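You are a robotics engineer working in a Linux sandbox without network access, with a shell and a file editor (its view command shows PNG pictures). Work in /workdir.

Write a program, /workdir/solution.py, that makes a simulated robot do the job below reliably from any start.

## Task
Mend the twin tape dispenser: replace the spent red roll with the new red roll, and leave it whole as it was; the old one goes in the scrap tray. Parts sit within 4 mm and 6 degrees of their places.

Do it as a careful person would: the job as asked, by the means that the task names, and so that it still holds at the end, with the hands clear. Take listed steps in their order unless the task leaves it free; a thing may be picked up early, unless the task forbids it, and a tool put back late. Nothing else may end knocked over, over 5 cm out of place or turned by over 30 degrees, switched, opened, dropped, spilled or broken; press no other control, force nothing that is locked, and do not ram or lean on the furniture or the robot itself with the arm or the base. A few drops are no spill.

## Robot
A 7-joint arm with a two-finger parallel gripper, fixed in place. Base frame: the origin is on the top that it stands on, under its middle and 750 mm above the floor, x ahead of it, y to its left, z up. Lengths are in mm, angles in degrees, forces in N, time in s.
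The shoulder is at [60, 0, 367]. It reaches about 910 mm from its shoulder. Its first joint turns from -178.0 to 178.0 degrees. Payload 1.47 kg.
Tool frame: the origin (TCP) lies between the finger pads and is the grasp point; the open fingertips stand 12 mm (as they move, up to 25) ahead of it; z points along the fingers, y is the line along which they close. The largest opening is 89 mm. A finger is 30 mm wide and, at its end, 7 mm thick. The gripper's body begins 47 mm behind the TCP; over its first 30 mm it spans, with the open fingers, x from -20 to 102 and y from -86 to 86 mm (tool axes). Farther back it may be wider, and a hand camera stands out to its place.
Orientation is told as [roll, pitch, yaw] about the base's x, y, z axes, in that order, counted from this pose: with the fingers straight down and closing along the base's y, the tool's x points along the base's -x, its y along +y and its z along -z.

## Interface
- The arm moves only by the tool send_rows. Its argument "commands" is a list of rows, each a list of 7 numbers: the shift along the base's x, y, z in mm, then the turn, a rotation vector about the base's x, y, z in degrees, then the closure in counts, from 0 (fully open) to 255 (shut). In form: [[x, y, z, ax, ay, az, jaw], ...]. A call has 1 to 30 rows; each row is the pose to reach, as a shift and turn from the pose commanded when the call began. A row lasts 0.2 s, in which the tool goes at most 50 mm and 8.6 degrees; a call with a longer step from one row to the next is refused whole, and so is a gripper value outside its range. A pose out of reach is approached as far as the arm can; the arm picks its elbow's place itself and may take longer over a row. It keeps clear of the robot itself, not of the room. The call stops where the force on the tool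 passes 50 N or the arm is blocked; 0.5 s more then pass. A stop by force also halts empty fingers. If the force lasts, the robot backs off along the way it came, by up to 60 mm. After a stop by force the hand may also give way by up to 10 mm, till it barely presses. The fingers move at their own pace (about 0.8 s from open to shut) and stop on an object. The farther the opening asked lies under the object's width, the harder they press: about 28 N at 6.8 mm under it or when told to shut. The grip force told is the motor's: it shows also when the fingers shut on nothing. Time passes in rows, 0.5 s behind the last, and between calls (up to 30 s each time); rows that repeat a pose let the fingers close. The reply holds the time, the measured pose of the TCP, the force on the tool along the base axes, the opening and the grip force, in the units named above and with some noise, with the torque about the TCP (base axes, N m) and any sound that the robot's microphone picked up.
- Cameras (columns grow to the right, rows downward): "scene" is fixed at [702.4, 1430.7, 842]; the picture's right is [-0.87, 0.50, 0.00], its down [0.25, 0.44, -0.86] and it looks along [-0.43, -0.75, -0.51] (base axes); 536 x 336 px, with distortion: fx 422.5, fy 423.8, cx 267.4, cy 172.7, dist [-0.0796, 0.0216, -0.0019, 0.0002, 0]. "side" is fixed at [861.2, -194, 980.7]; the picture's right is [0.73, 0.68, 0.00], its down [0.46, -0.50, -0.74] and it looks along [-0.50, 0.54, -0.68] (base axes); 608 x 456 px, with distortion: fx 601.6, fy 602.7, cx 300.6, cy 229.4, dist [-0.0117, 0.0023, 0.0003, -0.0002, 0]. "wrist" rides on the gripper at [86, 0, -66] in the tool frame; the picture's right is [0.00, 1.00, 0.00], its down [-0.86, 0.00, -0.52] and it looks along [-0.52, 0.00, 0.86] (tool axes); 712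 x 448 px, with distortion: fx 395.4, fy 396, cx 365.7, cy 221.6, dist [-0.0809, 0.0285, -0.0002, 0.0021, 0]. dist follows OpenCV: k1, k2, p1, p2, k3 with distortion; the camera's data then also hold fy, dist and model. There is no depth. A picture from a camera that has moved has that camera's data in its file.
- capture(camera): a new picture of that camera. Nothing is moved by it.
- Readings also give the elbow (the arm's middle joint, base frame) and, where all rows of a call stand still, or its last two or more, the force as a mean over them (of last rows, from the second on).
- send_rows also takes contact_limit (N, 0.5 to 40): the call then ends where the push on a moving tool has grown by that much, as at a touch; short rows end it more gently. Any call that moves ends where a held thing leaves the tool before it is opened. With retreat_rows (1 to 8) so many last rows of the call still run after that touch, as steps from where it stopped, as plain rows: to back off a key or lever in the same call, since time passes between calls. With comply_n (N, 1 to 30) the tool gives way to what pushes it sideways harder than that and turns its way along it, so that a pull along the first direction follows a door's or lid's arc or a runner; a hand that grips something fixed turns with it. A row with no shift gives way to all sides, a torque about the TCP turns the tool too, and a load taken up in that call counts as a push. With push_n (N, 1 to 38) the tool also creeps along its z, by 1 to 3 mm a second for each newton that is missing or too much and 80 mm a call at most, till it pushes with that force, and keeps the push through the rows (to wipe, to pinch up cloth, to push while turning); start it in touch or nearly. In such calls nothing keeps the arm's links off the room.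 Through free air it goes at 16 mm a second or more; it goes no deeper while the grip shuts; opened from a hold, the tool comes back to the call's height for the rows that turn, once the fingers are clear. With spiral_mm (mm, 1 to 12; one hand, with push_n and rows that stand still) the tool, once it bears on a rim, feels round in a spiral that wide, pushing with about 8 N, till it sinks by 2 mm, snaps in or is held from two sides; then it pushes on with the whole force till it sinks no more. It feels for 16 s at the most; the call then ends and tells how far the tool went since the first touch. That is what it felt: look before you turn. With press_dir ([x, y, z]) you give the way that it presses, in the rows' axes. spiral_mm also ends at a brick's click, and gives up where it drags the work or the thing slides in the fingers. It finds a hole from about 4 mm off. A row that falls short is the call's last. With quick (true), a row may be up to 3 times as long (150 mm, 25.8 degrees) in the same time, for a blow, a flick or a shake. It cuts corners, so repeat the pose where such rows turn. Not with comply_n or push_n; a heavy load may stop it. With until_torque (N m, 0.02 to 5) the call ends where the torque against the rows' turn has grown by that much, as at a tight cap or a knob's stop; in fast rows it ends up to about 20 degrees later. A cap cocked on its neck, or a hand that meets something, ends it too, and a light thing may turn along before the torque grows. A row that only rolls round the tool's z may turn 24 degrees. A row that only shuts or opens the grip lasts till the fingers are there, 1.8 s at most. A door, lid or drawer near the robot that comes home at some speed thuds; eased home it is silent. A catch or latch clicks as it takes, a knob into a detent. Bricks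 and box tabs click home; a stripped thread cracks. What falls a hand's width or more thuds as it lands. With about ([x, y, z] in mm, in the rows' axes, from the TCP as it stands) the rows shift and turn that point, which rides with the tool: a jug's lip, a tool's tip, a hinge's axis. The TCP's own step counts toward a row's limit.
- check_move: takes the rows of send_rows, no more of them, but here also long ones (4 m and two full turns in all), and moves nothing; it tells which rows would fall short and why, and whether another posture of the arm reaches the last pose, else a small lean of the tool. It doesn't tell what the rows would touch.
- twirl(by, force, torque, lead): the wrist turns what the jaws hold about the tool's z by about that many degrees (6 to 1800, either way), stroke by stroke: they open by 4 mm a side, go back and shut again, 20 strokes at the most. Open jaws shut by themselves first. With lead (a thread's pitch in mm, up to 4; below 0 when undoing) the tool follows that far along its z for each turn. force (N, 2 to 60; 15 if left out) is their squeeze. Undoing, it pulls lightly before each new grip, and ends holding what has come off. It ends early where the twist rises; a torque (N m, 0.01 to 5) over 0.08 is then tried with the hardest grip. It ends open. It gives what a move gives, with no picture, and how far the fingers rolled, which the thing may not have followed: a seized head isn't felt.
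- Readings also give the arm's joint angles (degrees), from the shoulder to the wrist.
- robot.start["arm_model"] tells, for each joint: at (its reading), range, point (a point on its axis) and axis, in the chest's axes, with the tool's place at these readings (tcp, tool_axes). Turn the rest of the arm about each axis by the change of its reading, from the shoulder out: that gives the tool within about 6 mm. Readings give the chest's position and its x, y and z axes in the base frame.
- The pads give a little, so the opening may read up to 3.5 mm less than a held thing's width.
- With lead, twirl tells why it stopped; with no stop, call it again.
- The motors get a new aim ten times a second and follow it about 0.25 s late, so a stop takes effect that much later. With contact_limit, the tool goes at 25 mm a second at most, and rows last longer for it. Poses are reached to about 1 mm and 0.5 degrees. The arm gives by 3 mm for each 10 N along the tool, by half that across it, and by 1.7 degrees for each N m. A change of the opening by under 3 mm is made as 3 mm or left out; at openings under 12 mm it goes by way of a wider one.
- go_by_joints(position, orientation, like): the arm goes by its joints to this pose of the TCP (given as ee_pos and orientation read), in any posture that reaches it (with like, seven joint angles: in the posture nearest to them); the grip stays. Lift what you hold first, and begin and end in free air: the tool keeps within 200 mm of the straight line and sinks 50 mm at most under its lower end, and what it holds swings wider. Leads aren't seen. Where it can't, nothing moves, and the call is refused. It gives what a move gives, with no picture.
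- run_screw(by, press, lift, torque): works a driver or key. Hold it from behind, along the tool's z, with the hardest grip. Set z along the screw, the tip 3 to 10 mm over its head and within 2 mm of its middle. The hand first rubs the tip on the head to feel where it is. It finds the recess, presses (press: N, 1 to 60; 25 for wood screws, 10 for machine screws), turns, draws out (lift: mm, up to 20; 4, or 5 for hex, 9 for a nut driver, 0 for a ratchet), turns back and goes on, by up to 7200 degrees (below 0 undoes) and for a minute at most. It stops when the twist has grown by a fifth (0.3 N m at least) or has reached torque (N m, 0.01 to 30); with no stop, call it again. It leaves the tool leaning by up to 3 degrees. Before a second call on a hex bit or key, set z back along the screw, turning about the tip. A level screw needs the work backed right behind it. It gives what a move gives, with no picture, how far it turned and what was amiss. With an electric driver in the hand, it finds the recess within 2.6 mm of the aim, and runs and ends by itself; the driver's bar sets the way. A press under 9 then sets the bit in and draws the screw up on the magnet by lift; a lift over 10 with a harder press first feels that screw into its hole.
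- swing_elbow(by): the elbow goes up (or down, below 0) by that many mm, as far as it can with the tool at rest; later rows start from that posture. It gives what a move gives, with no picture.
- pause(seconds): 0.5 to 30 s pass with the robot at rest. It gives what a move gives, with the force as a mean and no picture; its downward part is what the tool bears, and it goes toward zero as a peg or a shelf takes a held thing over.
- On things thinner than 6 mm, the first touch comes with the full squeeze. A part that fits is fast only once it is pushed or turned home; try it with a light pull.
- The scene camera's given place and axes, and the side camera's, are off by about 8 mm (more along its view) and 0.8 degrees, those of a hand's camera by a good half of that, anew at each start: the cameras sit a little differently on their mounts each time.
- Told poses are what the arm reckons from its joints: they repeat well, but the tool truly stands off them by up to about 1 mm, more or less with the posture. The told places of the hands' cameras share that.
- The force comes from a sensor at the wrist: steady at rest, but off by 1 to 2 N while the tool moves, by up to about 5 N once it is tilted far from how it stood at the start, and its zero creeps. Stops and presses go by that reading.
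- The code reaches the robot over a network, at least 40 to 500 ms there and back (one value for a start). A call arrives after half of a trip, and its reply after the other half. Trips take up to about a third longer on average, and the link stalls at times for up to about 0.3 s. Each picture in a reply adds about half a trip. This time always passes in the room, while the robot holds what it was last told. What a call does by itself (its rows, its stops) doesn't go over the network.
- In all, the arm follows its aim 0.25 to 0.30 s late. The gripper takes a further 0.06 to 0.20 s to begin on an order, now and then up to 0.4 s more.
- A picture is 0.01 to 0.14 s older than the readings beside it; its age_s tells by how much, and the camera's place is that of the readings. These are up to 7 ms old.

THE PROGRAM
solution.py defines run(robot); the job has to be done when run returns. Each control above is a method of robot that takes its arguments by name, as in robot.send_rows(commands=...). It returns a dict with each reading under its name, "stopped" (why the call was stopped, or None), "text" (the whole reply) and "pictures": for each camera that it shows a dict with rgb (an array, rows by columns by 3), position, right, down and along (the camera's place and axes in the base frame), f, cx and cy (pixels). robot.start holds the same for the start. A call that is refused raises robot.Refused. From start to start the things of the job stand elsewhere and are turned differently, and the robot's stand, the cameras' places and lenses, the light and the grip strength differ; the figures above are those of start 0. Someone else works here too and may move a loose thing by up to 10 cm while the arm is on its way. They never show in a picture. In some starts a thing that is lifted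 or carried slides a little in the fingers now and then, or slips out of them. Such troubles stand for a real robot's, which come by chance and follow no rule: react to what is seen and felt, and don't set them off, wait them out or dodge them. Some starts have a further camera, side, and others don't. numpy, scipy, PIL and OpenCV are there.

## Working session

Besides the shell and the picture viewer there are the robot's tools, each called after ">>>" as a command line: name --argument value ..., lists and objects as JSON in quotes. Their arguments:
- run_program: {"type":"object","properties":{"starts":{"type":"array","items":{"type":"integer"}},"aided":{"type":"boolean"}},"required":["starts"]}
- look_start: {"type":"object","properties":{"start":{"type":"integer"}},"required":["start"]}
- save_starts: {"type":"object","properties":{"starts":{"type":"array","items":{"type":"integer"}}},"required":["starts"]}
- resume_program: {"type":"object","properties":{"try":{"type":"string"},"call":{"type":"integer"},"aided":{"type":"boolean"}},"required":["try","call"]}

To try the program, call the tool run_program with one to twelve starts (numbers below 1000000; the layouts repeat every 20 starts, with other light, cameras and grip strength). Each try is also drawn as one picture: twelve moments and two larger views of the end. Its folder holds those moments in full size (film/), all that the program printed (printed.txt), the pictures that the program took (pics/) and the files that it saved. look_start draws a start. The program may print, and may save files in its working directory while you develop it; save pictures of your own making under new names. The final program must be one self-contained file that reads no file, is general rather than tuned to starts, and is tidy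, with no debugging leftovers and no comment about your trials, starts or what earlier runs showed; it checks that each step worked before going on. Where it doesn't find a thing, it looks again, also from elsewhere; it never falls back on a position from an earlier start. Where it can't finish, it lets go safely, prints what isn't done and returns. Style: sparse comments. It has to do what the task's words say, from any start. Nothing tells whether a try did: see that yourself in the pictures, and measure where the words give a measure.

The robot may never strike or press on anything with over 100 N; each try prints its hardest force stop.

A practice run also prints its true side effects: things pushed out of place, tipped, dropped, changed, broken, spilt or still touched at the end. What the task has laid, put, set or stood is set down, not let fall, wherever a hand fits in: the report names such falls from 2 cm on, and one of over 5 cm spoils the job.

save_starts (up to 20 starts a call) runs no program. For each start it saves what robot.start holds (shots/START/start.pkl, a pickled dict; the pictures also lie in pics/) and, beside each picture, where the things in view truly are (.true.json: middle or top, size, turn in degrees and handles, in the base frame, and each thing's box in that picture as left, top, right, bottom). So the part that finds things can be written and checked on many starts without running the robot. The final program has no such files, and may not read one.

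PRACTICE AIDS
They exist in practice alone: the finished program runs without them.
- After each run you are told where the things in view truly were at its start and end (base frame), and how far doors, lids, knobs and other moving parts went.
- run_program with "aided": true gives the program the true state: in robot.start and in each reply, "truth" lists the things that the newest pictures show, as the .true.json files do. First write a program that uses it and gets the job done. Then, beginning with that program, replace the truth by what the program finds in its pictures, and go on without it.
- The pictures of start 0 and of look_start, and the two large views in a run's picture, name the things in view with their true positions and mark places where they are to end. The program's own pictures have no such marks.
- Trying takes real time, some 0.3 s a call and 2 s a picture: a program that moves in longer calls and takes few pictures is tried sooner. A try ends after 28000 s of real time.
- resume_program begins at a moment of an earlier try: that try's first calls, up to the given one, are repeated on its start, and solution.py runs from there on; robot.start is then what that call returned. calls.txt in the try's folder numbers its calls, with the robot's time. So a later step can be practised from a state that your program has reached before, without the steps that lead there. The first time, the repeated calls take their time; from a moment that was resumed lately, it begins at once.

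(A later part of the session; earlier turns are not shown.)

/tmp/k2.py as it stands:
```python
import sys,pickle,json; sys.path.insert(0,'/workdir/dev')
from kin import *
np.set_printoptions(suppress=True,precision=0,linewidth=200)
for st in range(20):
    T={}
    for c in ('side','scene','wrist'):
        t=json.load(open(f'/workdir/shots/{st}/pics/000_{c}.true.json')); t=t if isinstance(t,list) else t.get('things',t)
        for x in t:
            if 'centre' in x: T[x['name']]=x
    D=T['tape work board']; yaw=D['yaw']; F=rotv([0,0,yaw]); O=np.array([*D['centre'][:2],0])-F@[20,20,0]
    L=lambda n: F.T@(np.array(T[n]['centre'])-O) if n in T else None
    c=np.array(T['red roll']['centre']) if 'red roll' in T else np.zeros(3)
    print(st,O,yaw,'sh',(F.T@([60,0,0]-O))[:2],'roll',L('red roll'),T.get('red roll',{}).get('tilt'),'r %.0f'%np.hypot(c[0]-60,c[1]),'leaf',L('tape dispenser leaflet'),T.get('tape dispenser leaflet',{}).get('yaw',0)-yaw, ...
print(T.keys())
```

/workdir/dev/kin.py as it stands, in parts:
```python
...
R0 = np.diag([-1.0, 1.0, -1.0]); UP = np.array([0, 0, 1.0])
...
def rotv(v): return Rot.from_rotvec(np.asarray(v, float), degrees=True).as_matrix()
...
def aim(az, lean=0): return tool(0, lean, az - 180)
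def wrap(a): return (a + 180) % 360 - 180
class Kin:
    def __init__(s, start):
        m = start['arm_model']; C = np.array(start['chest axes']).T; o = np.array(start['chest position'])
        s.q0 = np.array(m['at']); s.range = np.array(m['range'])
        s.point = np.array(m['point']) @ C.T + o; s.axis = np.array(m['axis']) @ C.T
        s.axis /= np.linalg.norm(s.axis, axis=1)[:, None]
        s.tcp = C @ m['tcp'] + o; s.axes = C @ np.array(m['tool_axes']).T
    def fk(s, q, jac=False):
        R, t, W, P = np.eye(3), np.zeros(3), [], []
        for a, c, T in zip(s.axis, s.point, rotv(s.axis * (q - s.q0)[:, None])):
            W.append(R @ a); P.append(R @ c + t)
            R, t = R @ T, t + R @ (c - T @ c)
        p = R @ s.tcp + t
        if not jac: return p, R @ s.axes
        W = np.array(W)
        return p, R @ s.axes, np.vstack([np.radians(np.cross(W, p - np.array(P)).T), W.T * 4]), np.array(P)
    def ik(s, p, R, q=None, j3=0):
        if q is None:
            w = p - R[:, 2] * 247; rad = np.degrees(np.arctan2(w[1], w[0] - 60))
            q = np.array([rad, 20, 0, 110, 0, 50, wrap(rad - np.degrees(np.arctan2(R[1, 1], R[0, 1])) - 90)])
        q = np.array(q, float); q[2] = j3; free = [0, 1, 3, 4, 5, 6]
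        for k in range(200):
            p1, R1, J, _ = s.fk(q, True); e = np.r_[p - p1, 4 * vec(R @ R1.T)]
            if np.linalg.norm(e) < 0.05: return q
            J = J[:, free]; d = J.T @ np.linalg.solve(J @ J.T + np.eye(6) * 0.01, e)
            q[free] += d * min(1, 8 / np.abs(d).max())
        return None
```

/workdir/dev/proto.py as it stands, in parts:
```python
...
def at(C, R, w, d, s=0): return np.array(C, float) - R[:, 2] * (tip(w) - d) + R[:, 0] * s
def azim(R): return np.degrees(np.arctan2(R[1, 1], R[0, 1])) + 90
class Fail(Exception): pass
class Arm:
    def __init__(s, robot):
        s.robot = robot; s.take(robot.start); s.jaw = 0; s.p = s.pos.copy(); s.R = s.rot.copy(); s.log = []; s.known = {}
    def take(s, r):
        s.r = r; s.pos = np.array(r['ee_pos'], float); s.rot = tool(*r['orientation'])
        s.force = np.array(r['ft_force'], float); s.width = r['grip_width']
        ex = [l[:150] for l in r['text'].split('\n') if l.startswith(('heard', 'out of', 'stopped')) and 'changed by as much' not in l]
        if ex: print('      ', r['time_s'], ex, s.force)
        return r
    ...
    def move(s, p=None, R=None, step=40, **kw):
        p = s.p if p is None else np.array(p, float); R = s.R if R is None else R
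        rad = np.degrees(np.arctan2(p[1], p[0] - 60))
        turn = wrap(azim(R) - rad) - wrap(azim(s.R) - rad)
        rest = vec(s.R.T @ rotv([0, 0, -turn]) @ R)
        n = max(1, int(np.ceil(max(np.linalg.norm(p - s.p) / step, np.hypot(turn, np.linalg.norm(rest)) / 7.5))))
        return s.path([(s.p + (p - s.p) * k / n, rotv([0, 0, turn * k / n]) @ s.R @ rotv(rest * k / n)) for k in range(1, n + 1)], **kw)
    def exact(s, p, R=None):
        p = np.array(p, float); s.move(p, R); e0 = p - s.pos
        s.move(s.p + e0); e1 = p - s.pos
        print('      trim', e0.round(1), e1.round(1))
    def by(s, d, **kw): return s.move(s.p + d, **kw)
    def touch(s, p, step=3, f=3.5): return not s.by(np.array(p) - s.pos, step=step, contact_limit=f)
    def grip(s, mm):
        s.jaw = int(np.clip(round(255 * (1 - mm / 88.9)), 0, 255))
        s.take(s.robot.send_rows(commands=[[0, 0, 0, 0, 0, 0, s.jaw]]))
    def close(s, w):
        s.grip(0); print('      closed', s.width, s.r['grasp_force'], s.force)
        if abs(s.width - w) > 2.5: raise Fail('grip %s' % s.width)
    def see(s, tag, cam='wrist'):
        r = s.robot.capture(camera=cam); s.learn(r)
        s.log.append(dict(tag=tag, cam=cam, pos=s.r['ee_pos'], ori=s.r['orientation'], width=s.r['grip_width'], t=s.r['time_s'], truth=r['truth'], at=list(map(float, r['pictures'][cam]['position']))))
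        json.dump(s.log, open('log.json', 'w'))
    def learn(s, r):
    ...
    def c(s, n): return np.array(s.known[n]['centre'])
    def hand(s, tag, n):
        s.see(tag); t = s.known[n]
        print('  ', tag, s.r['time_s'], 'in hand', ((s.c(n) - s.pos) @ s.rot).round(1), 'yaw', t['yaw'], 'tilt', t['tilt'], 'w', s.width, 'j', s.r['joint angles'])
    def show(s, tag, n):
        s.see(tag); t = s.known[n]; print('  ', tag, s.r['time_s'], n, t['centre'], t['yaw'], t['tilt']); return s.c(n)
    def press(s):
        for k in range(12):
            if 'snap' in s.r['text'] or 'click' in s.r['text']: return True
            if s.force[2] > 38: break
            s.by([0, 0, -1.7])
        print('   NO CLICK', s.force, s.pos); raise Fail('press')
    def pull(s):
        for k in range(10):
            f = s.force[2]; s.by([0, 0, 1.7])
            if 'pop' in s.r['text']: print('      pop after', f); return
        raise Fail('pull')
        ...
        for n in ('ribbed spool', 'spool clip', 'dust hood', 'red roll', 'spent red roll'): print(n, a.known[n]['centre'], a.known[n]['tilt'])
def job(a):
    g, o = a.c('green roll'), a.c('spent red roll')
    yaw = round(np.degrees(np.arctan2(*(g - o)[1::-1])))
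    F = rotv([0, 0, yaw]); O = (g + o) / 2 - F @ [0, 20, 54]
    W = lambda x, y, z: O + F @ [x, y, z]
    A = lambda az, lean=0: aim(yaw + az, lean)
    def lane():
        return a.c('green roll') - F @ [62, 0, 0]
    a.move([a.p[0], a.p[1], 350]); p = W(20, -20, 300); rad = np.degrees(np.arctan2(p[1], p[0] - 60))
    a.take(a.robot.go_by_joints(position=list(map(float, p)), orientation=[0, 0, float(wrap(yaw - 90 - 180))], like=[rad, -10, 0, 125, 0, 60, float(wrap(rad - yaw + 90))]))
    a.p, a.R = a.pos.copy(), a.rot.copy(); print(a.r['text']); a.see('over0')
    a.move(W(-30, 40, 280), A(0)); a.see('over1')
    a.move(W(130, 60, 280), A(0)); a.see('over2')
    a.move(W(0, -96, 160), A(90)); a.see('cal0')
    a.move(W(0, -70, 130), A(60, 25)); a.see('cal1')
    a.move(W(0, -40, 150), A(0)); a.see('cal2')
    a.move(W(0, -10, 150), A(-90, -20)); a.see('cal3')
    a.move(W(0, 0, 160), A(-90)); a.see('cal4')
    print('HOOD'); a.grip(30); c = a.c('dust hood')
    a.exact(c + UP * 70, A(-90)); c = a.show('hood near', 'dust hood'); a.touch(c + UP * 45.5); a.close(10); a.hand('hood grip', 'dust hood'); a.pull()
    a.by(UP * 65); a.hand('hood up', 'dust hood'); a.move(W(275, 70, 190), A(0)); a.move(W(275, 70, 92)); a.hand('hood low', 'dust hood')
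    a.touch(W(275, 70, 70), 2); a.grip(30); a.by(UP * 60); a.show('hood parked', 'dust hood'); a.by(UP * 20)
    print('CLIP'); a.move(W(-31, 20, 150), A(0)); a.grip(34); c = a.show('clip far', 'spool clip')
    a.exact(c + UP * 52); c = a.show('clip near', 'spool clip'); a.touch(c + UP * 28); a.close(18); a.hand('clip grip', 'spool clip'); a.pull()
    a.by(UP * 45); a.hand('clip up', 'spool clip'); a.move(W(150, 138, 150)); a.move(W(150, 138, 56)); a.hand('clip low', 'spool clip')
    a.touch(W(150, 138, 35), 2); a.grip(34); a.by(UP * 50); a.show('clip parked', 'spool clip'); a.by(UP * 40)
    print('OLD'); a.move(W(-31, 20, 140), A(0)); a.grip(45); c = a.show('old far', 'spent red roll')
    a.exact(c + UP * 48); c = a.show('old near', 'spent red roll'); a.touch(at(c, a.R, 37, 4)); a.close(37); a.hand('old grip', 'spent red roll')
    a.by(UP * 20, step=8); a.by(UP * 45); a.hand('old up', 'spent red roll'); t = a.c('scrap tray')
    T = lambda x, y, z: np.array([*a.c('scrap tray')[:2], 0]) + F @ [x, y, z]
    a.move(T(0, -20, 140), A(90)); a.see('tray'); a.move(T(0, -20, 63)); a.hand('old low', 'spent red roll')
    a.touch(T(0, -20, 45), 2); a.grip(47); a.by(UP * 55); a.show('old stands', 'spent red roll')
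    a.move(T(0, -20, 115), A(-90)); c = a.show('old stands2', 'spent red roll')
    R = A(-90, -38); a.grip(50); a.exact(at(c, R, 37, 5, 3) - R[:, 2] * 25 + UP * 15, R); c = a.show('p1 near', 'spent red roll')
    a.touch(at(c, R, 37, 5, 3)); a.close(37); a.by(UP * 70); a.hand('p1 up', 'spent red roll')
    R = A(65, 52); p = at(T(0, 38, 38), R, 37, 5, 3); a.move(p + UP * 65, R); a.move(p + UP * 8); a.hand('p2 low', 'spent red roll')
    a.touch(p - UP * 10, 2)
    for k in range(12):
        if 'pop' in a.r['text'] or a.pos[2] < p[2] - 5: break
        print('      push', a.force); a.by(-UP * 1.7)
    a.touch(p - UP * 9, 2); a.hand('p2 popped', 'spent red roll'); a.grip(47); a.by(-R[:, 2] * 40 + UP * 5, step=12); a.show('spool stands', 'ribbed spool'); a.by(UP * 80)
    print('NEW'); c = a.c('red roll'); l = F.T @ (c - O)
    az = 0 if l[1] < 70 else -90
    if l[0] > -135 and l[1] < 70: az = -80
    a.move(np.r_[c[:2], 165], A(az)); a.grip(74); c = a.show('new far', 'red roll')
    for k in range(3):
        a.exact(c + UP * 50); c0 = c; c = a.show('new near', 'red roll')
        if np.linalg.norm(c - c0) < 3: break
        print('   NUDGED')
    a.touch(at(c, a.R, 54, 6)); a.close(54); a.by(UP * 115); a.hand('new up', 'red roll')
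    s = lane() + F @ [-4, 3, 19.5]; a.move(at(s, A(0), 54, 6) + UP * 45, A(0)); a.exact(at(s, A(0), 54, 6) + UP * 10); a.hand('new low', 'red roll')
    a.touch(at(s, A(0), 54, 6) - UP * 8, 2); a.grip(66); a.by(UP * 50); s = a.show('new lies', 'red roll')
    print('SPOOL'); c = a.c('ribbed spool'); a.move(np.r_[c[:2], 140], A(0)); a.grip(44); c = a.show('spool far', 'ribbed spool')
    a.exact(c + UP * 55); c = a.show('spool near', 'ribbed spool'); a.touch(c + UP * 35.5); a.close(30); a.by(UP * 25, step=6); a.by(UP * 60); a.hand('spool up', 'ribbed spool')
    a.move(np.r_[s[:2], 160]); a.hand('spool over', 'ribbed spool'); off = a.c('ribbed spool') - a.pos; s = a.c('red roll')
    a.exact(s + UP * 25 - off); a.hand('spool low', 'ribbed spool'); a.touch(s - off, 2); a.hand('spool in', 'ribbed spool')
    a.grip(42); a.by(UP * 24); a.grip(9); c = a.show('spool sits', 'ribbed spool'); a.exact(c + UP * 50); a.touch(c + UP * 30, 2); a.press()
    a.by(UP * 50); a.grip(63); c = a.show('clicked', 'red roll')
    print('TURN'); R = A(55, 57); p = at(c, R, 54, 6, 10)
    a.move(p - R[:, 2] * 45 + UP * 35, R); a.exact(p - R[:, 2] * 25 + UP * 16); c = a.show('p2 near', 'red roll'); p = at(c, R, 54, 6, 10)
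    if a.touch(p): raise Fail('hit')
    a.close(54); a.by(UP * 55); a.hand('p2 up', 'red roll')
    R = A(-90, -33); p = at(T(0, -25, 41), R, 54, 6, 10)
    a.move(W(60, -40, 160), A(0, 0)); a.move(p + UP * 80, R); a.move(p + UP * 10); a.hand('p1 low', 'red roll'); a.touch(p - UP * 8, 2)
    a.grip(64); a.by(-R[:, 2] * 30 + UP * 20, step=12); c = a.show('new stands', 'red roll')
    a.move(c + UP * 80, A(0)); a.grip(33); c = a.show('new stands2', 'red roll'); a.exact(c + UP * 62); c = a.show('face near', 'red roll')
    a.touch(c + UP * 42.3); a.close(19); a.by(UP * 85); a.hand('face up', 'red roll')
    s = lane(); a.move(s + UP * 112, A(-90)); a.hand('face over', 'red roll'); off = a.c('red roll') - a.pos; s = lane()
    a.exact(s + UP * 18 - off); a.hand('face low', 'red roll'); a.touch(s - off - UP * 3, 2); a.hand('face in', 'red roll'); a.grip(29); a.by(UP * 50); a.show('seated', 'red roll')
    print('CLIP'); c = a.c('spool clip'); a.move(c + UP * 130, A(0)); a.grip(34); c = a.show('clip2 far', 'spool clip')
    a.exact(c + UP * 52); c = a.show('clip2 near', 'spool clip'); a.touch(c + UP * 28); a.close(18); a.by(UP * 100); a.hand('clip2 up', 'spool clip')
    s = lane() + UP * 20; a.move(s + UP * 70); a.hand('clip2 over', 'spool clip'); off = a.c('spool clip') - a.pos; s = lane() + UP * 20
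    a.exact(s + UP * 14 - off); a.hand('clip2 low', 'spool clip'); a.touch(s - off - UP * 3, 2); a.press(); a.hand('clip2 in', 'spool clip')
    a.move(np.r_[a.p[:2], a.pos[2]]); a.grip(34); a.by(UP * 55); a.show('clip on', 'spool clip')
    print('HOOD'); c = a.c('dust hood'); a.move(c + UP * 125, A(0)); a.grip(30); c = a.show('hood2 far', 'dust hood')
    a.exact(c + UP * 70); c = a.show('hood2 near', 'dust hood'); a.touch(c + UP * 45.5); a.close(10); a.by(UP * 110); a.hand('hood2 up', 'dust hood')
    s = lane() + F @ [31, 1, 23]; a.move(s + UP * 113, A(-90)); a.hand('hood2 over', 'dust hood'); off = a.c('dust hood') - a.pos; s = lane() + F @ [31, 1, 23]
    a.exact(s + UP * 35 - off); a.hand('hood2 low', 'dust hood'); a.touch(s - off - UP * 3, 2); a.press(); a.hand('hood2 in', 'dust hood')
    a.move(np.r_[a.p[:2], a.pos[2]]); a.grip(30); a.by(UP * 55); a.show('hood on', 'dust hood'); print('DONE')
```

```bash
cd /workdir && sed -i "s/    D=T\['tape work board'\]/    if 'tape work board' not in T: print(st,[(k,v['centre']) for k,v in T.items()]); continue\n    D=T['tape work board']/" /tmp/k2.py && python3 /tmp/k2.py
```

```text
0 [200. 360.   0.] 90.0 sh [-360.  140.] roll [-160.  -40.   20.] 0 r 269 leaf None -90.0 None None None
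1 [150. 360.   0.] 90.0 sh [-360.   90.] roll [-130.  -18.   20.] 0 r 254 leaf [312. 296. 133.] 5.0 [420.0, 193.0, 265.0] [-186.  184.   22.] [-17. 267.   6.]
2 [250. 360.   0.] 90.0 sh [-360.  190.] roll [-189.   19.   16.] 15 r 242 leaf None -90.0 None None None
3 [ 410. -250.    0.] 0.0 sh [-350.  250.] roll [-114.   94.   20.] 0 r 283 leaf None 0.0 None [-186.  184.   22.] None
4 [250. 410.   0.] 90.0 sh [-410.  190.] roll [-40. 118.  18.] 19 r 377 leaf None -90.0 None [-186.  184.   22.] [-17. 267.   6.]
5 [200. 360.   0.] 90.0 sh [-360.  140.] roll [-148.  -60.   20.] 0 r 291 leaf [277. 252. 133.] 0.0 [420.0, 193.0, 265.0] [-186.  184.   22.] [-17. 267.   6.]
6 [410. -50.   0.] 0.0 sh [-350.   50.] roll [-115.  -47.   20.] 0 r 254 leaf None 0.0 None None None
7 [('green roll', [180.0, 391.0, 54.0]), ('spool clip', [180.0, 329.0, 74.0]), ('red roll', [260.0, 216.0, 20.0]), ('dust hood', [179.0, 360.0, 77.0]), ('spent red roll', [180.0, 329.0, 54.0]), ('twin tape dispenser', [200.0, 360.0, 37.0])]
8 [360.   0.   0.] 0.0 sh [-300.    0.] roll [-97. 123.  17.] 16 r 237 leaf [338. 255. 133.] 5.0 [420.0, 193.0, 265.0] None [-17. 267.   6.]
9 [('ribbed spool', [180.0, 329.0, 54.0]), ('green roll', [180.0, 391.0, 54.0]), ('spool clip', [180.0, 329.0, 74.0]), ('red roll', [267.0, 223.0, 20.0]), ('dust hood', [179.0, 360.0, 77.0]), ('spent red roll', [180.0, 329.0, 54.0]), ('tape dispenser leaflet', [-102.0, 641.0, 133.0]), ('cable hatch flap', [-297.0, 550.0, 27.0]), ('full tape roll', [-67.0, 343.0, 6.0]), ('adapter lead', [-273.0, 438.0, -36.0]), ('power adapter', [-306.0, 462.0, -82.0])]
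10 [200. 410.   0.] 90.0 sh [-410.  140.] roll [-65. 118.  18.] 19 r 346 leaf None -90.0 None None None
11 [250. 410.   0.] 90.0 sh [-410.  190.] roll [-126.  -10.   20.] 0 r 347 leaf None -90.0 None [-186.  184.   22.] None
12 [250. 410.   0.] 90.0 sh [-410.  190.] roll [-190.  -17.   16.] 15 r 302 leaf [281. 284. 133.] 5.0 [420.0, 193.0, 265.0] None [-17. 267.   6.]
13 [250. 360.   0.] 90.0 sh [-360.  190.] roll [-192.   35.   16.] 14 r 229 leaf [236. 274. 133.] -3.0 [420.0, 193.0, 265.0] [-186.  184.   22.] [-17. 267.   6.]
14 [250. 410.   0.] 90.0 sh [-410.  190.] roll [-172.  -14.   20.] 0 r 313 leaf None -90.0 None [-186.  184.   22.] [-17. 267.   6.]
15 [250. 410.   0.] 90.0 sh [-410.  190.] roll [ 25. 118.  18.] 19 r 441 leaf [348. 291. 133.] 3.0 [420.0, 193.0, 265.0] None [-17. 267.   6.]
16 [150. 410.   0.] 90.0 sh [-410.   90.] roll [-124.   50.   20.] 0 r 289 leaf None -90.0 None [-186.  184.   22.] None
17 [('ribbed spool', [130.0, 379.0, 54.0]), ('green roll', [130.0, 441.0, 54.0]), ('spool clip', [130.0, 379.0, 74.0]), ('red roll', [156.0, 299.0, 20.0]), ('dust hood', [129.0, 410.0, 77.0]), ('spent red roll', [130.0, 379.0, 54.0]), ('twin tape dispenser', [150.0, 410.0, 37.0])]
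18 [250. 360.   0.] 90.0 sh [-360.  190.] roll [-148.  -64.   20.] 0 r 331 leaf None -90.0 None None None
19 [200. 360.   0.] 90.0 sh [-360.  140.] roll [-107.  115.   19.] 21 r 254 leaf None -90.0 None None None
dict_keys(['green roll', 'spool clip', 'red roll', 'dust hood', 'spent red roll', 'twin tape dispenser', 'tape work board', 'scrap tray'])
```

```bash
cd /workdir && python3 - <<'E'
s=open('dev/proto.py').read()
kin=open('dev/kin.py').read(); kin=kin[kin.index('class Kin'):]
s=s.replace("class Fail(",kin+"class Fail(")
s=s.replace("s.log = []; s.known = {}","s.log = []; s.known = {}; s.kin = Kin(robot.start)")
s=s.replace("    def exact(s",'''    def posture(s, p, R):
        best = None
        for j3 in (0, 10, -10, 20, -20, 30, -30, 45, -45):
            q = s.kin.ik(p, R, j3=j3)
            if q is None: continue
            q[6] = wrap(q[6])
            room = np.minimum(q - s.kin.range[:, 0], s.kin.range[:, 1] - q)
            cost = abs(j3) + 4 * max(0, 20 - room[6]) + 1000 * (room.min() < 1)
            if best is None or cost < best[0]: best = cost, q
            if best[0] <= abs(j3): break
        if best is None: raise Fail('no posture')
        return best[1]
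    def go(s, p, R=None):
        p = np.array(p, float); R = s.R if R is None else R
        q = s.posture(p, R); q0 = np.array(s.r['joint angles'])
        P = np.array([s.kin.fk(q0 + (q - q0) * t)[0] for t in np.linspace(0, 1, 21)]); sink = min(p[2], s.pos[2]) - P[:, 2].min()
        d = (p - s.pos) / max(np.linalg.norm(p - s.pos), 1e-6); off = np.linalg.norm(np.cross(P - s.pos, d), axis=1).max()
        r = s.take(s.robot.go_by_joints(position=list(map(float, p)), orientation=list(map(float, Rot.from_matrix(R @ R0).as_euler('xyz', degrees=True))), like=list(map(float, q))))
        if sink > 8 or off > 40 or np.abs(q - r['joint angles']).max() > 4 or np.abs(q0[2]) > 15: print('      go sink %.0f off %.0f' % (sink, off), q0.round(), q.round(), np.round(r['joint angles']))
        if r['stopped']: raise Fail(r['stopped'])
        s.p, s.R = p, R
    def exact(s''')
s=s.replace("s.move(s.p + e0); e1 = p - s.pos\n        print('      trim', e0.round(1), e1.round(1))","s.errs.append(e0)")
s=s.replace("s.log = [];","s.errs = []; s.log = [];")
s=s[:s.index("def job(a)")]+'''def job(a):
    a.move([a.p[0], a.p[1], 350])
    a.learn(a.robot.capture(camera='scene'))
    g, o = a.c('green roll'), a.c('spent red roll')
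    yaw = round(np.degrees(np.arctan2(*(g - o)[1::-1])))
    F = rotv([0, 0, yaw]); O = (g + o) / 2 - F @ [0, 20, 54]
    W = lambda x, y, z: O + F @ [x, y, z]
    A = lambda az, lean=0: aim(yaw + az, lean)
    def lane():
        return a.c('green roll') - F @ [62, 0, 0]
    a.go(W(20, -20, 300), A(-90)); a.see('over0')
    a.go(W(-30, 40, 280), A(0)); a.see('over1')
    a.go(W(130, 60, 280), A(0)); a.see('over2')
    a.go(W(0, -96, 160), A(90)); a.see('cal0')
    a.go(W(0, -70, 130), A(60, 25)); a.see('cal1')
    a.go(W(0, -40, 150), A(0)); a.see('cal2')
    a.go(W(0, -10, 150), A(-90, -20)); a.see('cal3')
    a.go(W(0, 0, 160), A(-90)); a.see('cal4')
    print('HOOD'); a.grip(30); c = a.c('dust hood')
    a.exact(c + UP * 70, A(-90)); c = a.show('hood near', 'dust hood'); a.touch(c + UP * 45.5); a.close(10); a.hand('hood grip', 'dust hood'); a.pull()
    a.by(UP * 75); a.hand('hood up', 'dust hood'); a.go(W(275, 60, 190), A(0)); a.move(W(275, 60, 92)); a.hand('hood low', 'dust hood')
    a.touch(W(275, 60, 70), 2); a.grip(30); a.by(UP * 60); a.show('hood parked', 'dust hood'); a.by(UP * 20)
    print('CLIP'); a.go(W(-31, 20, 150), A(0)); a.grip(34); c = a.show('clip far', 'spool clip')
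    a.exact(c + UP * 52); c = a.show('clip near', 'spool clip'); a.touch(c + UP * 28); a.close(18); a.hand('clip grip', 'spool clip'); a.pull()
    l = F.T @ (a.c('red roll') - O); k = (0, 97) if np.hypot(l[0], l[1] - 97) > 95 else (-125, -30)
    a.by(UP * 55); a.hand('clip up', 'spool clip'); a.go(W(*k, 160)); a.move(W(*k, 66)); a.hand('clip low', 'spool clip')
    a.touch(W(*k, 35), 2); a.grip(34); a.by(UP * 50); a.show('clip parked', 'spool clip'); a.by(UP * 40)
    print('OLD'); a.go(W(-31, 20, 140), A(0)); a.grip(45); c = a.show('old far', 'spent red roll')
    a.exact(c + UP * 48); c = a.show('old near', 'spent red roll'); a.touch(at(c, a.R, 37, 4)); a.close(37); a.hand('old grip', 'spent red roll')
    a.by(UP * 20, step=8); a.by(UP * 55); a.hand('old up', 'spent red roll'); t = a.c('scrap tray')
    T = lambda x, y, z: np.array([*a.c('scrap tray')[:2], 0]) + F @ [x, y, z]
    a.go(T(0, -20, 150), A(90)); a.see('tray'); a.move(T(0, -20, 63)); a.hand('old low', 'spent red roll')
    a.touch(T(0, -20, 45), 2); a.grip(47); a.by(UP * 55); a.show('old stands', 'spent red roll')
    a.go(T(0, -20, 125), A(-90)); c = a.show('old stands2', 'spent red roll')
    R = A(-90, -38); a.grip(50); a.go(at(c, R, 37, 5, 3) - R[:, 2] * 25 + UP * 50, R); a.exact(at(c, R, 37, 5, 3) - R[:, 2] * 25 + UP * 15, R); c = a.show('p1 near', 'spent red roll')
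    a.touch(at(c, R, 37, 5, 3)); a.close(37); a.by(UP * 85); a.hand('p1 up', 'spent red roll')
    R = A(65, 52); p = at(T(0, 38, 38), R, 37, 5, 3); a.go(p + UP * 85, R); a.move(p + UP * 8); a.hand('p2 low', 'spent red roll')
    a.touch(p - UP * 10, 2)
    for k in range(12):
        if 'pop' in a.r['text'] or a.pos[2] < p[2] - 5: break
        print('      push', a.force); a.by(-UP * 1.7)
    a.touch(p - UP * 9, 2); a.hand('p2 popped', 'spent red roll'); a.grip(47); a.by(-R[:, 2] * 40 + UP * 5, step=12); a.show('spool stands', 'ribbed spool'); a.by(UP * 90)
    print('NEW'); c = a.c('red roll'); l = F.T @ (c - O)
    az = 0 if l[1] < 70 or l[0] > -20 else -90
    if l[0] > -135 and l[1] < 70: az = -80
    a.go(np.r_[c[:2], 165], A(az)); a.grip(74); c = a.show('new far', 'red roll')
    for k in range(3):
        a.exact(c + UP * 50); c0 = c; c = a.show('new near', 'red roll')
        if np.linalg.norm(c - c0) < 3: break
        print('   NUDGED')
    a.touch(at(c, a.R, 54, 6)); a.close(54); a.by(UP * 115); a.hand('new up', 'red roll')
    s = lane() + F @ [-4, 3, 19.5]; a.go(at(s, A(0), 54, 6) + UP * 55, A(0)); a.exact(at(s, A(0), 54, 6) + UP * 12); a.hand('new low', 'red roll')
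    a.touch(at(s, A(0), 54, 6) - UP * 8, 2); a.grip(66); a.by(UP * 50); s = a.show('new lies', 'red roll')
    print('SPOOL'); c = a.c('ribbed spool'); a.go(np.r_[c[:2], 140], A(0)); a.grip(44); c = a.show('spool far', 'ribbed spool')
    a.exact(c + UP * 55); c = a.show('spool near', 'ribbed spool'); a.touch(c + UP * 35.5); a.close(30); a.by(UP * 25, step=6); a.by(UP * 60); a.hand('spool up', 'ribbed spool')
    a.go(np.r_[s[:2], 160]); a.hand('spool over', 'ribbed spool'); off = a.c('ribbed spool') - a.pos; s = a.c('red roll')
    a.exact(s + UP * 38 - off); a.hand('spool low', 'ribbed spool'); a.touch(s - off, 2); a.hand('spool in', 'ribbed spool')
    a.grip(42); a.by(UP * 24); a.grip(9); c = a.show('spool sits', 'ribbed spool'); a.exact(c + UP * 50); a.touch(c + UP * 30, 2); a.press()
    a.by(UP * 50); a.grip(63); c = a.show('clicked', 'red roll')
    print('TURN'); R = A(55, 57); p = at(c, R, 54, 6, 10)
    a.go(p - R[:, 2] * 45 + UP * 45, R); a.exact(p - R[:, 2] * 25 + UP * 16); c = a.show('p2 near', 'red roll'); p = at(c, R, 54, 6, 10)
    if a.touch(p): raise Fail('hit')
    a.close(54); a.by(UP * 70); a.hand('p2 up', 'red roll')
    R = A(-90, -33); p = at(T(0, -25, 41), R, 54, 6, 10)
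    a.go(p + UP * 95, R); a.move(p + UP * 10); a.hand('p1 low', 'red roll'); a.touch(p - UP * 8, 2)
    a.grip(64); a.by(-R[:, 2] * 30 + UP * 30, step=12); c = a.show('new stands', 'red roll')
    a.go(c + UP * 95, A(0)); a.grip(33); c = a.show('new stands2', 'red roll'); a.exact(c + UP * 62); c = a.show('face near', 'red roll')
    a.touch(c + UP * 42.3); a.close(19); a.by(UP * 90); a.hand('face up', 'red roll')
    s = lane(); a.go(s + UP * 120, A(-90)); a.hand('face over', 'red roll'); off = a.c('red roll') - a.pos; s = lane()
    a.exact(s + UP * 40 - off); a.hand('face low', 'red roll'); a.touch(s - off - UP * 3, 2); a.hand('face in', 'red roll'); a.grip(29); a.by(UP * 50); a.show('seated', 'red roll')
    print('CLIP'); c = a.c('spool clip'); a.go(c + UP * 130, A(0)); a.grip(34); c = a.show('clip2 far', 'spool clip')
    a.exact(c + UP * 52); c = a.show('clip2 near', 'spool clip'); a.touch(c + UP * 28); a.close(18); a.by(UP * 105); a.hand('clip2 up', 'spool clip')
    s = lane() + UP * 20; a.go(s + UP * 85); a.hand('clip2 over', 'spool clip'); off = a.c('spool clip') - a.pos; s = lane() + UP * 20
    a.exact(s + UP * 14 - off); a.hand('clip2 low', 'spool clip'); a.touch(s - off - UP * 3, 2); a.press(); a.hand('clip2 in', 'spool clip')
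    a.move(np.r_[a.p[:2], a.pos[2]]); a.grip(34); a.by(UP * 55); a.show('clip on', 'spool clip')
    print('HOOD'); c = a.c('dust hood'); a.go(c + UP * 125, A(0)); a.grip(30); c = a.show('hood2 far', 'dust hood')
    a.exact(c + UP * 70); c = a.show('hood2 near', 'dust hood'); a.touch(c + UP * 45.5); a.close(10); a.by(UP * 115); a.hand('hood2 up', 'dust hood')
    s = lane() + F @ [31, 1, 23]; a.go(s + UP * 118, A(-90)); a.hand('hood2 over', 'dust hood'); off = a.c('dust hood') - a.pos; s = lane() + F @ [31, 1, 23]
    a.exact(s + UP * 35 - off); a.hand('hood2 low', 'dust hood'); a.touch(s - off - UP * 3, 2); a.press(); a.hand('hood2 in', 'dust hood')
    a.move(np.r_[a.p[:2], a.pos[2]]); a.grip(30); a.by(UP * 55); a.show('hood on', 'dust hood'); print('DONE', np.abs(a.errs).mean(0).round(1), np.abs(a.errs).max(0).round(1))
'''
open('dev/proto.py','w').write(s)
E
cp dev/proto.py solution.py
```

```text
(no output)
```

>>> run_program --starts '[0,8]' --aided true

```text
start 0: the program crashed; ended at 109 s after 87 calls; force stops 0; side effects: spent roll is still touched; picture: runs/013_start0/film.png
truly, at the start (base frame, mm): ribbed spool middle [180.0, 391.0, 54.0], turned 64.0 degrees; ribbed spool middle [180.0, 329.0, 54.0], turned 67.0 degrees; green roll middle [180.0, 391.0, 54.0], turned 64.0 degrees; spool clip middle [180.0, 391.0, 74.0], turned 90.0 degrees; red roll middle [240.0, 200.0, 20.0], turned 159.0 degrees; spool clip middle [180.0, 329.0, 74.0], turned 90.0 degrees; dust hood middle [179.0, 360.0, 77.0], turned 90.0 degrees; spent red roll middle [180.0, 329.0, 54.0], turned 67.0 degrees; scrap tray top [190.0, 522.0, 14.0], turned 90.0 degrees; twin tape dispenser middle [200.0, 360.0, 37.0], turned 90.0 degrees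; tape work board middle [180.0, 380.0, 5.0], turned 90.0 degrees; scrap tray middle [190.0, 522.0, 24.0], turned 90.0 degrees
truly, at the end (base frame, mm): ribbed spool middle [180.0, 391.0, 54.0], turned 177.0 degrees; ribbed spool middle [210.0, 524.0, 116.0], turned -107.0 degrees; green roll middle [180.0, 391.0, 54.0], turned 177.0 degrees; spool clip middle [180.0, 391.0, 74.0], turned 90.0 degrees; red roll middle [240.0, 200.0, 20.0], turned 159.0 degrees; spool clip middle [102.0, 361.0, 27.0], turned 90.0 degrees; dust hood middle [140.0, 634.0, 35.0], turned 180.0 degrees; spent red roll middle [210.0, 524.0, 116.0], turned -107.0 degrees; scrap tray top [190.0, 522.0, 14.0], turned 90.0 degrees; scrap tray middle [190.0, 522.0, 24.0], turned 90.0 degrees; twin tape dispenser middle [200.0, 360.0, 37.0], turned 90.0 degrees; tape work board middle [180.0, 380.0, 5.0], turned 90.0 degrees; blue cleaning cloth middle [163.0, 646.0, -147.0], its own corners [[306.0, 520.0, -147.0], [292.0, 780.0, -147.0], [29.0, 768.0, -147.0], [43.0, 509.0, -146.0]], 100% lying open; tape dispenser leaflet middle [-56.0, 699.0, 133.0], turned 89.0 degrees; full tape roll middle [-67.0, 343.0, 6.0], turned 90.0 degrees; top pedestal drawer middle [135.0, 645.0, -246.0], slid to 0.0 (shut 0.0, open 405.0)
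truly, parts that move: top pedestal drawer slides from 0 (shut) to 405 (open) mm: 0 at the start, 0 to 0 on the way, 0 at the end
.  -2.  12. 151.   1.  31.  -8.]
   clip low 64.9 in hand [ 1.   0.1 28. ] yaw 90.0 tilt 0 w 18.0 j [73.1, 17.6, 7.9, 150.2, -10.6, 12.4, 0.9]
   clip parked 70.1 spool clip [102.0, 361.0, 27.0] 90.0 0
OLD
      go sink -0 off 2 [ 68.   1.  15. 151.  -0.  27.  -7.] [ 70.   0.   0. 154.   0.  26. -20.] [ 61.   0.   9. 154.   0.  26. -21.]
   old far 74.1 spent red roll [180.0, 329.0, 54.0] 178.0 90
   old near 75.5 spent red roll [180.0, 329.0, 54.0] 178.0 90
      closed 36.7 27.9 [ 0.6 -0.4  2.7]
   old grip 80.6 in hand [-0.5 -0.2 22.5] yaw 128.0 tilt 90 w 36.7 j [61.5, 13.9, 7.0, 153.0, -6.5, 13.1, -15.5]
   old up 83.5 in hand [-0.1 -0.  22.1] yaw 175.0 tilt 90 w 36.7 j [58.8, -1.9, 11.1, 153.5, 1.4, 28.3, -21.3]
   old low 88.1 in hand [ 0.1 -0.8 23.4] yaw 157.0 tilt 90 w 36.7 j [70.5, 38.7, 3.4, 110.1, -3.8, 31.2, -103.4]
   old stands 92.8 spent red roll [210.0, 524.0, 32.0] -90.0 90
   old stands2 97.6 spent red roll [210.0, 524.0, 32.0] -90.0 90
      go sink 9 off 15 [ 74.  31.  -0. 111.   0.  38.  74.] [59. 48.  0. 86. 34. 72. 41.] [58. 48.  2. 86. 33. 71. 42.]
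   p1 near 101.7 spent red roll [210.0, 524.0, 32.0] -90.0 90
      closed 36.7 28.1 [-0.2 -0.1  0. ]
   p1 up 108.7 in hand [-2.9  0.4 18.7] yaw -107.0 tilt 88 w 36.7 j [57.9, 44.6, 3.0, 89.0, 32.2, 70.5, 43.0]
Traceback (most recent call last):
  File "solution.py", line 133, in run
    try: job(a)
         ~~~^^^
  File "solution.py", line 173, in job
    R = A(65, 52); p = at(T(0, 38, 38), R, 37, 5, 3); a.go(p + UP * 85, R); a.move(p + UP * 8); a.hand('p2 low', 'spent red roll')
                                                      ~~~~^^^^^^^^^^^^^^^^
  File "solution.py", line 85, in go
    r = s.take(s.robot.go_by_joints(position=list(map(float, p)), orientation=list(map(float, Rot.from_matrix(R @ R0).as_euler('xyz', degrees=True))), like=list(map(float, q))))
               ~~~~~~~~~~~~~~~~~~~~^^^^^^^^^^^^^^^^^^^^^^^^^^^^^^^^^^^^^^^^^^^^^^^^^^^^^^^^^^^^^^^^^^^^^^^^^^^^^^^^^^^^^^^^^^^^^^^^^^^^^^^^^^^^^^^^^^^^^^^^^^^^^^^^^^^^^^^^^^^^^
Refused: it found no way there; nothing moved

start 8: the program crashed; ended at 112 s after 86 calls; force stops 0; side effects: spent roll is still touched; picture: runs/013_start8/film.png
truly, at the start (base frame, mm): ribbed spool middle [391.0, 20.0, 54.0], turned -25.0 degrees; ribbed spool middle [329.0, 20.0, 54.0], turned -24.0 degrees; green roll middle [391.0, 20.0, 54.0], turned -25.0 degrees; spool clip middle [391.0, 20.0, 74.0], turned 0.0 degrees; red roll middle [263.0, 123.0, 17.0], turned 114.0 degrees; spool clip middle [329.0, 20.0, 74.0], turned 0.0 degrees; dust hood middle [360.0, 21.0, 77.0], turned 0.0 degrees; spent red roll middle [329.0, 20.0, 54.0], turned -24.0 degrees; scrap tray top [522.0, 10.0, 14.0], turned 0.0 degrees; scrap tray middle [522.0, 10.0, 24.0], turned 0.0 degrees; twin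 tape dispenser middle [360.0, 0.0, 37.0], turned 0.0 degrees; tape work board middle [380.0, 20.0, 5.0], turned 0.0 degrees; tape dispenser leaflet middle [698.0, 255.0, 133.0], turned 5.0 degrees; full tape roll middle [343.0, 267.0, 6.0], turned 0.0 degrees
truly, at the end (base frame, mm): ribbed spool middle [391.0, 20.0, 54.0], turned 89.0 degrees; ribbed spool middle [524.0, -11.0, 118.0], turned 180.0 degrees; green roll middle [391.0, 20.0, 54.0], turned 89.0 degrees; spool clip middle [391.0, 20.0, 74.0], turned 0.0 degrees; red roll middle [263.0, 123.0, 17.0], turned 114.0 degrees; spool clip middle [360.0, 97.0, 27.0], turned 0.0 degrees; dust hood middle [635.0, 59.0, 35.0], turned 90.0 degrees; spent red roll middle [524.0, -11.0, 118.0], turned 180.0 degrees; scrap tray top [522.0, 10.0, 14.0], turned 0.0 degrees; scrap tray middle [522.0, 10.0, 24.0], turned 0.0 degrees; twin tape dispenser middle [360.0, 0.0, 37.0], turned 0.0 degrees; tape work board middle [380.0, 20.0, 5.0], turned 0.0 degrees; blue cleaning cloth middle [646.0, 37.0, -147.0], its own corners [[520.0, -106.0, -147.0], [779.0, -92.0, -147.0], [768.0, 171.0, -147.0], [509.0, 156.0, -146.0]], 100% lying open; tape dispenser leaflet middle [698.0, 255.0, 133.0], turned 5.0 degrees; full tape roll middle [343.0, 267.0, 6.0], turned 0.0 degrees; top pedestal drawer middle [645.0, 65.0, -246.0], slid to 0.0 (shut 0.0, open 405.0)
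truly, parts that move: top pedestal drawer slides from 0 (shut) to 405 (open) mm: 0 at the start, 0 to 0 on the way, 0 at the end
      61.0 ['heard: pop'] [ 0.1  0.2 -0.1]
      pop after -3.1
   clip up 62.2 in hand [-0.1 -0.4 27.9] yaw 0.0 tilt 0 w 18.0 j [4.5, -19.6, -0.2, 168.7, -0.1, 30.9, 4.6]
   clip low 65.2 in hand [-1.1  0.1 27.7] yaw 0.0 tilt 0 w 18.0 j [17.0, 12.8, 0.7, 159.4, -1.1, 7.8, 19.0]
   clip parked 70.6 spool clip [360.0, 97.0, 27.0] 0.0 0
OLD
   old far 74.7 spent red roll [329.0, 20.0, 54.0] 89.0 90
   old near 76.0 spent red roll [329.0, 20.0, 54.0] 89.0 90
      closed 36.7 27.4 [0.1 0.8 2.9]
   old grip 80.8 in hand [ 0.2  0.  22.3] yaw 71.0 tilt 90 w 36.7 j [3.8, 4.9, 0.5, 168.7, 0.6, 6.1, 3.8]
   old up 83.8 in hand [-0.  -0.1 22.2] yaw 91.0 tilt 90 w 36.7 j [3.8, -17.4, 0.5, 169.3, 0.5, 28.0, 4.0]
   old low 88.8 in hand [-0.6 -0.2 21.7] yaw -69.0 tilt 90 w 36.7 j [-3.2, 28.7, 1.7, 129.6, -2.2, 21.5, -89.6]
   old stands 93.9 spent red roll [524.0, -10.0, 32.0] -180.0 90
   old stands2 98.8 spent red roll [524.0, -10.0, 32.0] -180.0 90
      go sink 8 off 19 [  1.  19.  -2. 130.   1.  31.  88.] [-19.  30.   0. 117.  44.  56.  38.] [-19.  30.  -0. 117.  44.  56.  38.]
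   p1 near 103.8 spent red roll [524.0, -10.0, 32.0] -180.0 90
      closed 36.7 26.8 [-0.2 -1.8 -1.1]
   p1 up 111.1 in hand [-2.9  0.3 18.1] yaw 180.0 tilt 90 w 36.7 j [-17.7, 27.3, 0.4, 119.0, 44.7, 56.2, 39.6]
Traceback (most recent call last):
  File "solution.py", line 133, in run
    try: job(a)
         ~~~^^^
  File "solution.py", line 173, in job
    R = A(65, 52); p = at(T(0, 38, 38), R, 37, 5, 3); a.go(p + UP * 85, R); a.move(p + UP * 8); a.hand('p2 low', 'spent red roll')
                                                      ~~~~^^^^^^^^^^^^^^^^
  File "solution.py", line 85, in go
    r = s.take(s.robot.go_by_joints(position=list(map(float, p)), orientation=list(map(float, Rot.from_matrix(R @ R0).as_euler('xyz', degrees=True))), like=list(map(float, q))))
               ~~~~~~~~~~~~~~~~~~~~^^^^^^^^^^^^^^^^^^^^^^^^^^^^^^^^^^^^^^^^^^^^^^^^^^^^^^^^^^^^^^^^^^^^^^^^^^^^^^^^^^^^^^^^^^^^^^^^^^^^^^^^^^^^^^^^^^^^^^^^^^^^^^^^^^^^^^^^^^^^^
Refused: it found no way there; nothing moved
```

```bash
cd /workdir && python3 - <<'E'
s=open('dev/proto.py').read()
a=s.index("    def go(s, p"); b=s.index("    def exact(s")
s=s[:a]+'''    def legs(s, q0, q1, depth=0):
        P = np.array([s.kin.fk(q0 + (q1 - q0) * t)[0] for t in np.linspace(0, 1, 11)]); off = P - np.linspace(P[0], P[-1], 11)
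        if depth > 2 or (min(P[0, 2], P[-1, 2]) - P[:, 2].min() < 10 and off[:, 2].min() > -25 and np.linalg.norm(off, axis=1).max() < 50): return [q1]
        q = (q0 + q1) / 2; q = s.kin.ik((P[0] + P[-1]) / 2, s.kin.fk(q)[1], q, q[2])
        if q is None: return [q1]
        return s.legs(q0, q, depth + 1) + s.legs(q, q1, depth + 1)
    def go(s, p, R=None):
        p = np.array(p, float); R = s.R if R is None else R
        L = s.legs(np.array(s.r['joint angles']), s.posture(p, R))
        for q in L:
            p1, R1 = (p, R) if q is L[-1] else s.kin.fk(q)
            try: r = s.take(s.robot.go_by_joints(position=list(map(float, p1)), orientation=list(map(float, Rot.from_matrix(R1 @ R0).as_euler('xyz', degrees=True))), like=list(map(float, q))))
            except s.robot.Refused as e: raise Fail('refused %s %s %s' % (e, s.r['joint angles'], q.round()))
            if len(L) > 1 or np.abs(q - r['joint angles']).max() > 12: print('      go', q.round(), np.round(r['joint angles']))
            if r['stopped']: raise Fail(r['stopped'])
            s.p, s.R = p1, R1
'''+s[b:]
open('dev/proto.py','w').write(s)
E
cp dev/proto.py solution.py
```

```text
(no output)
```

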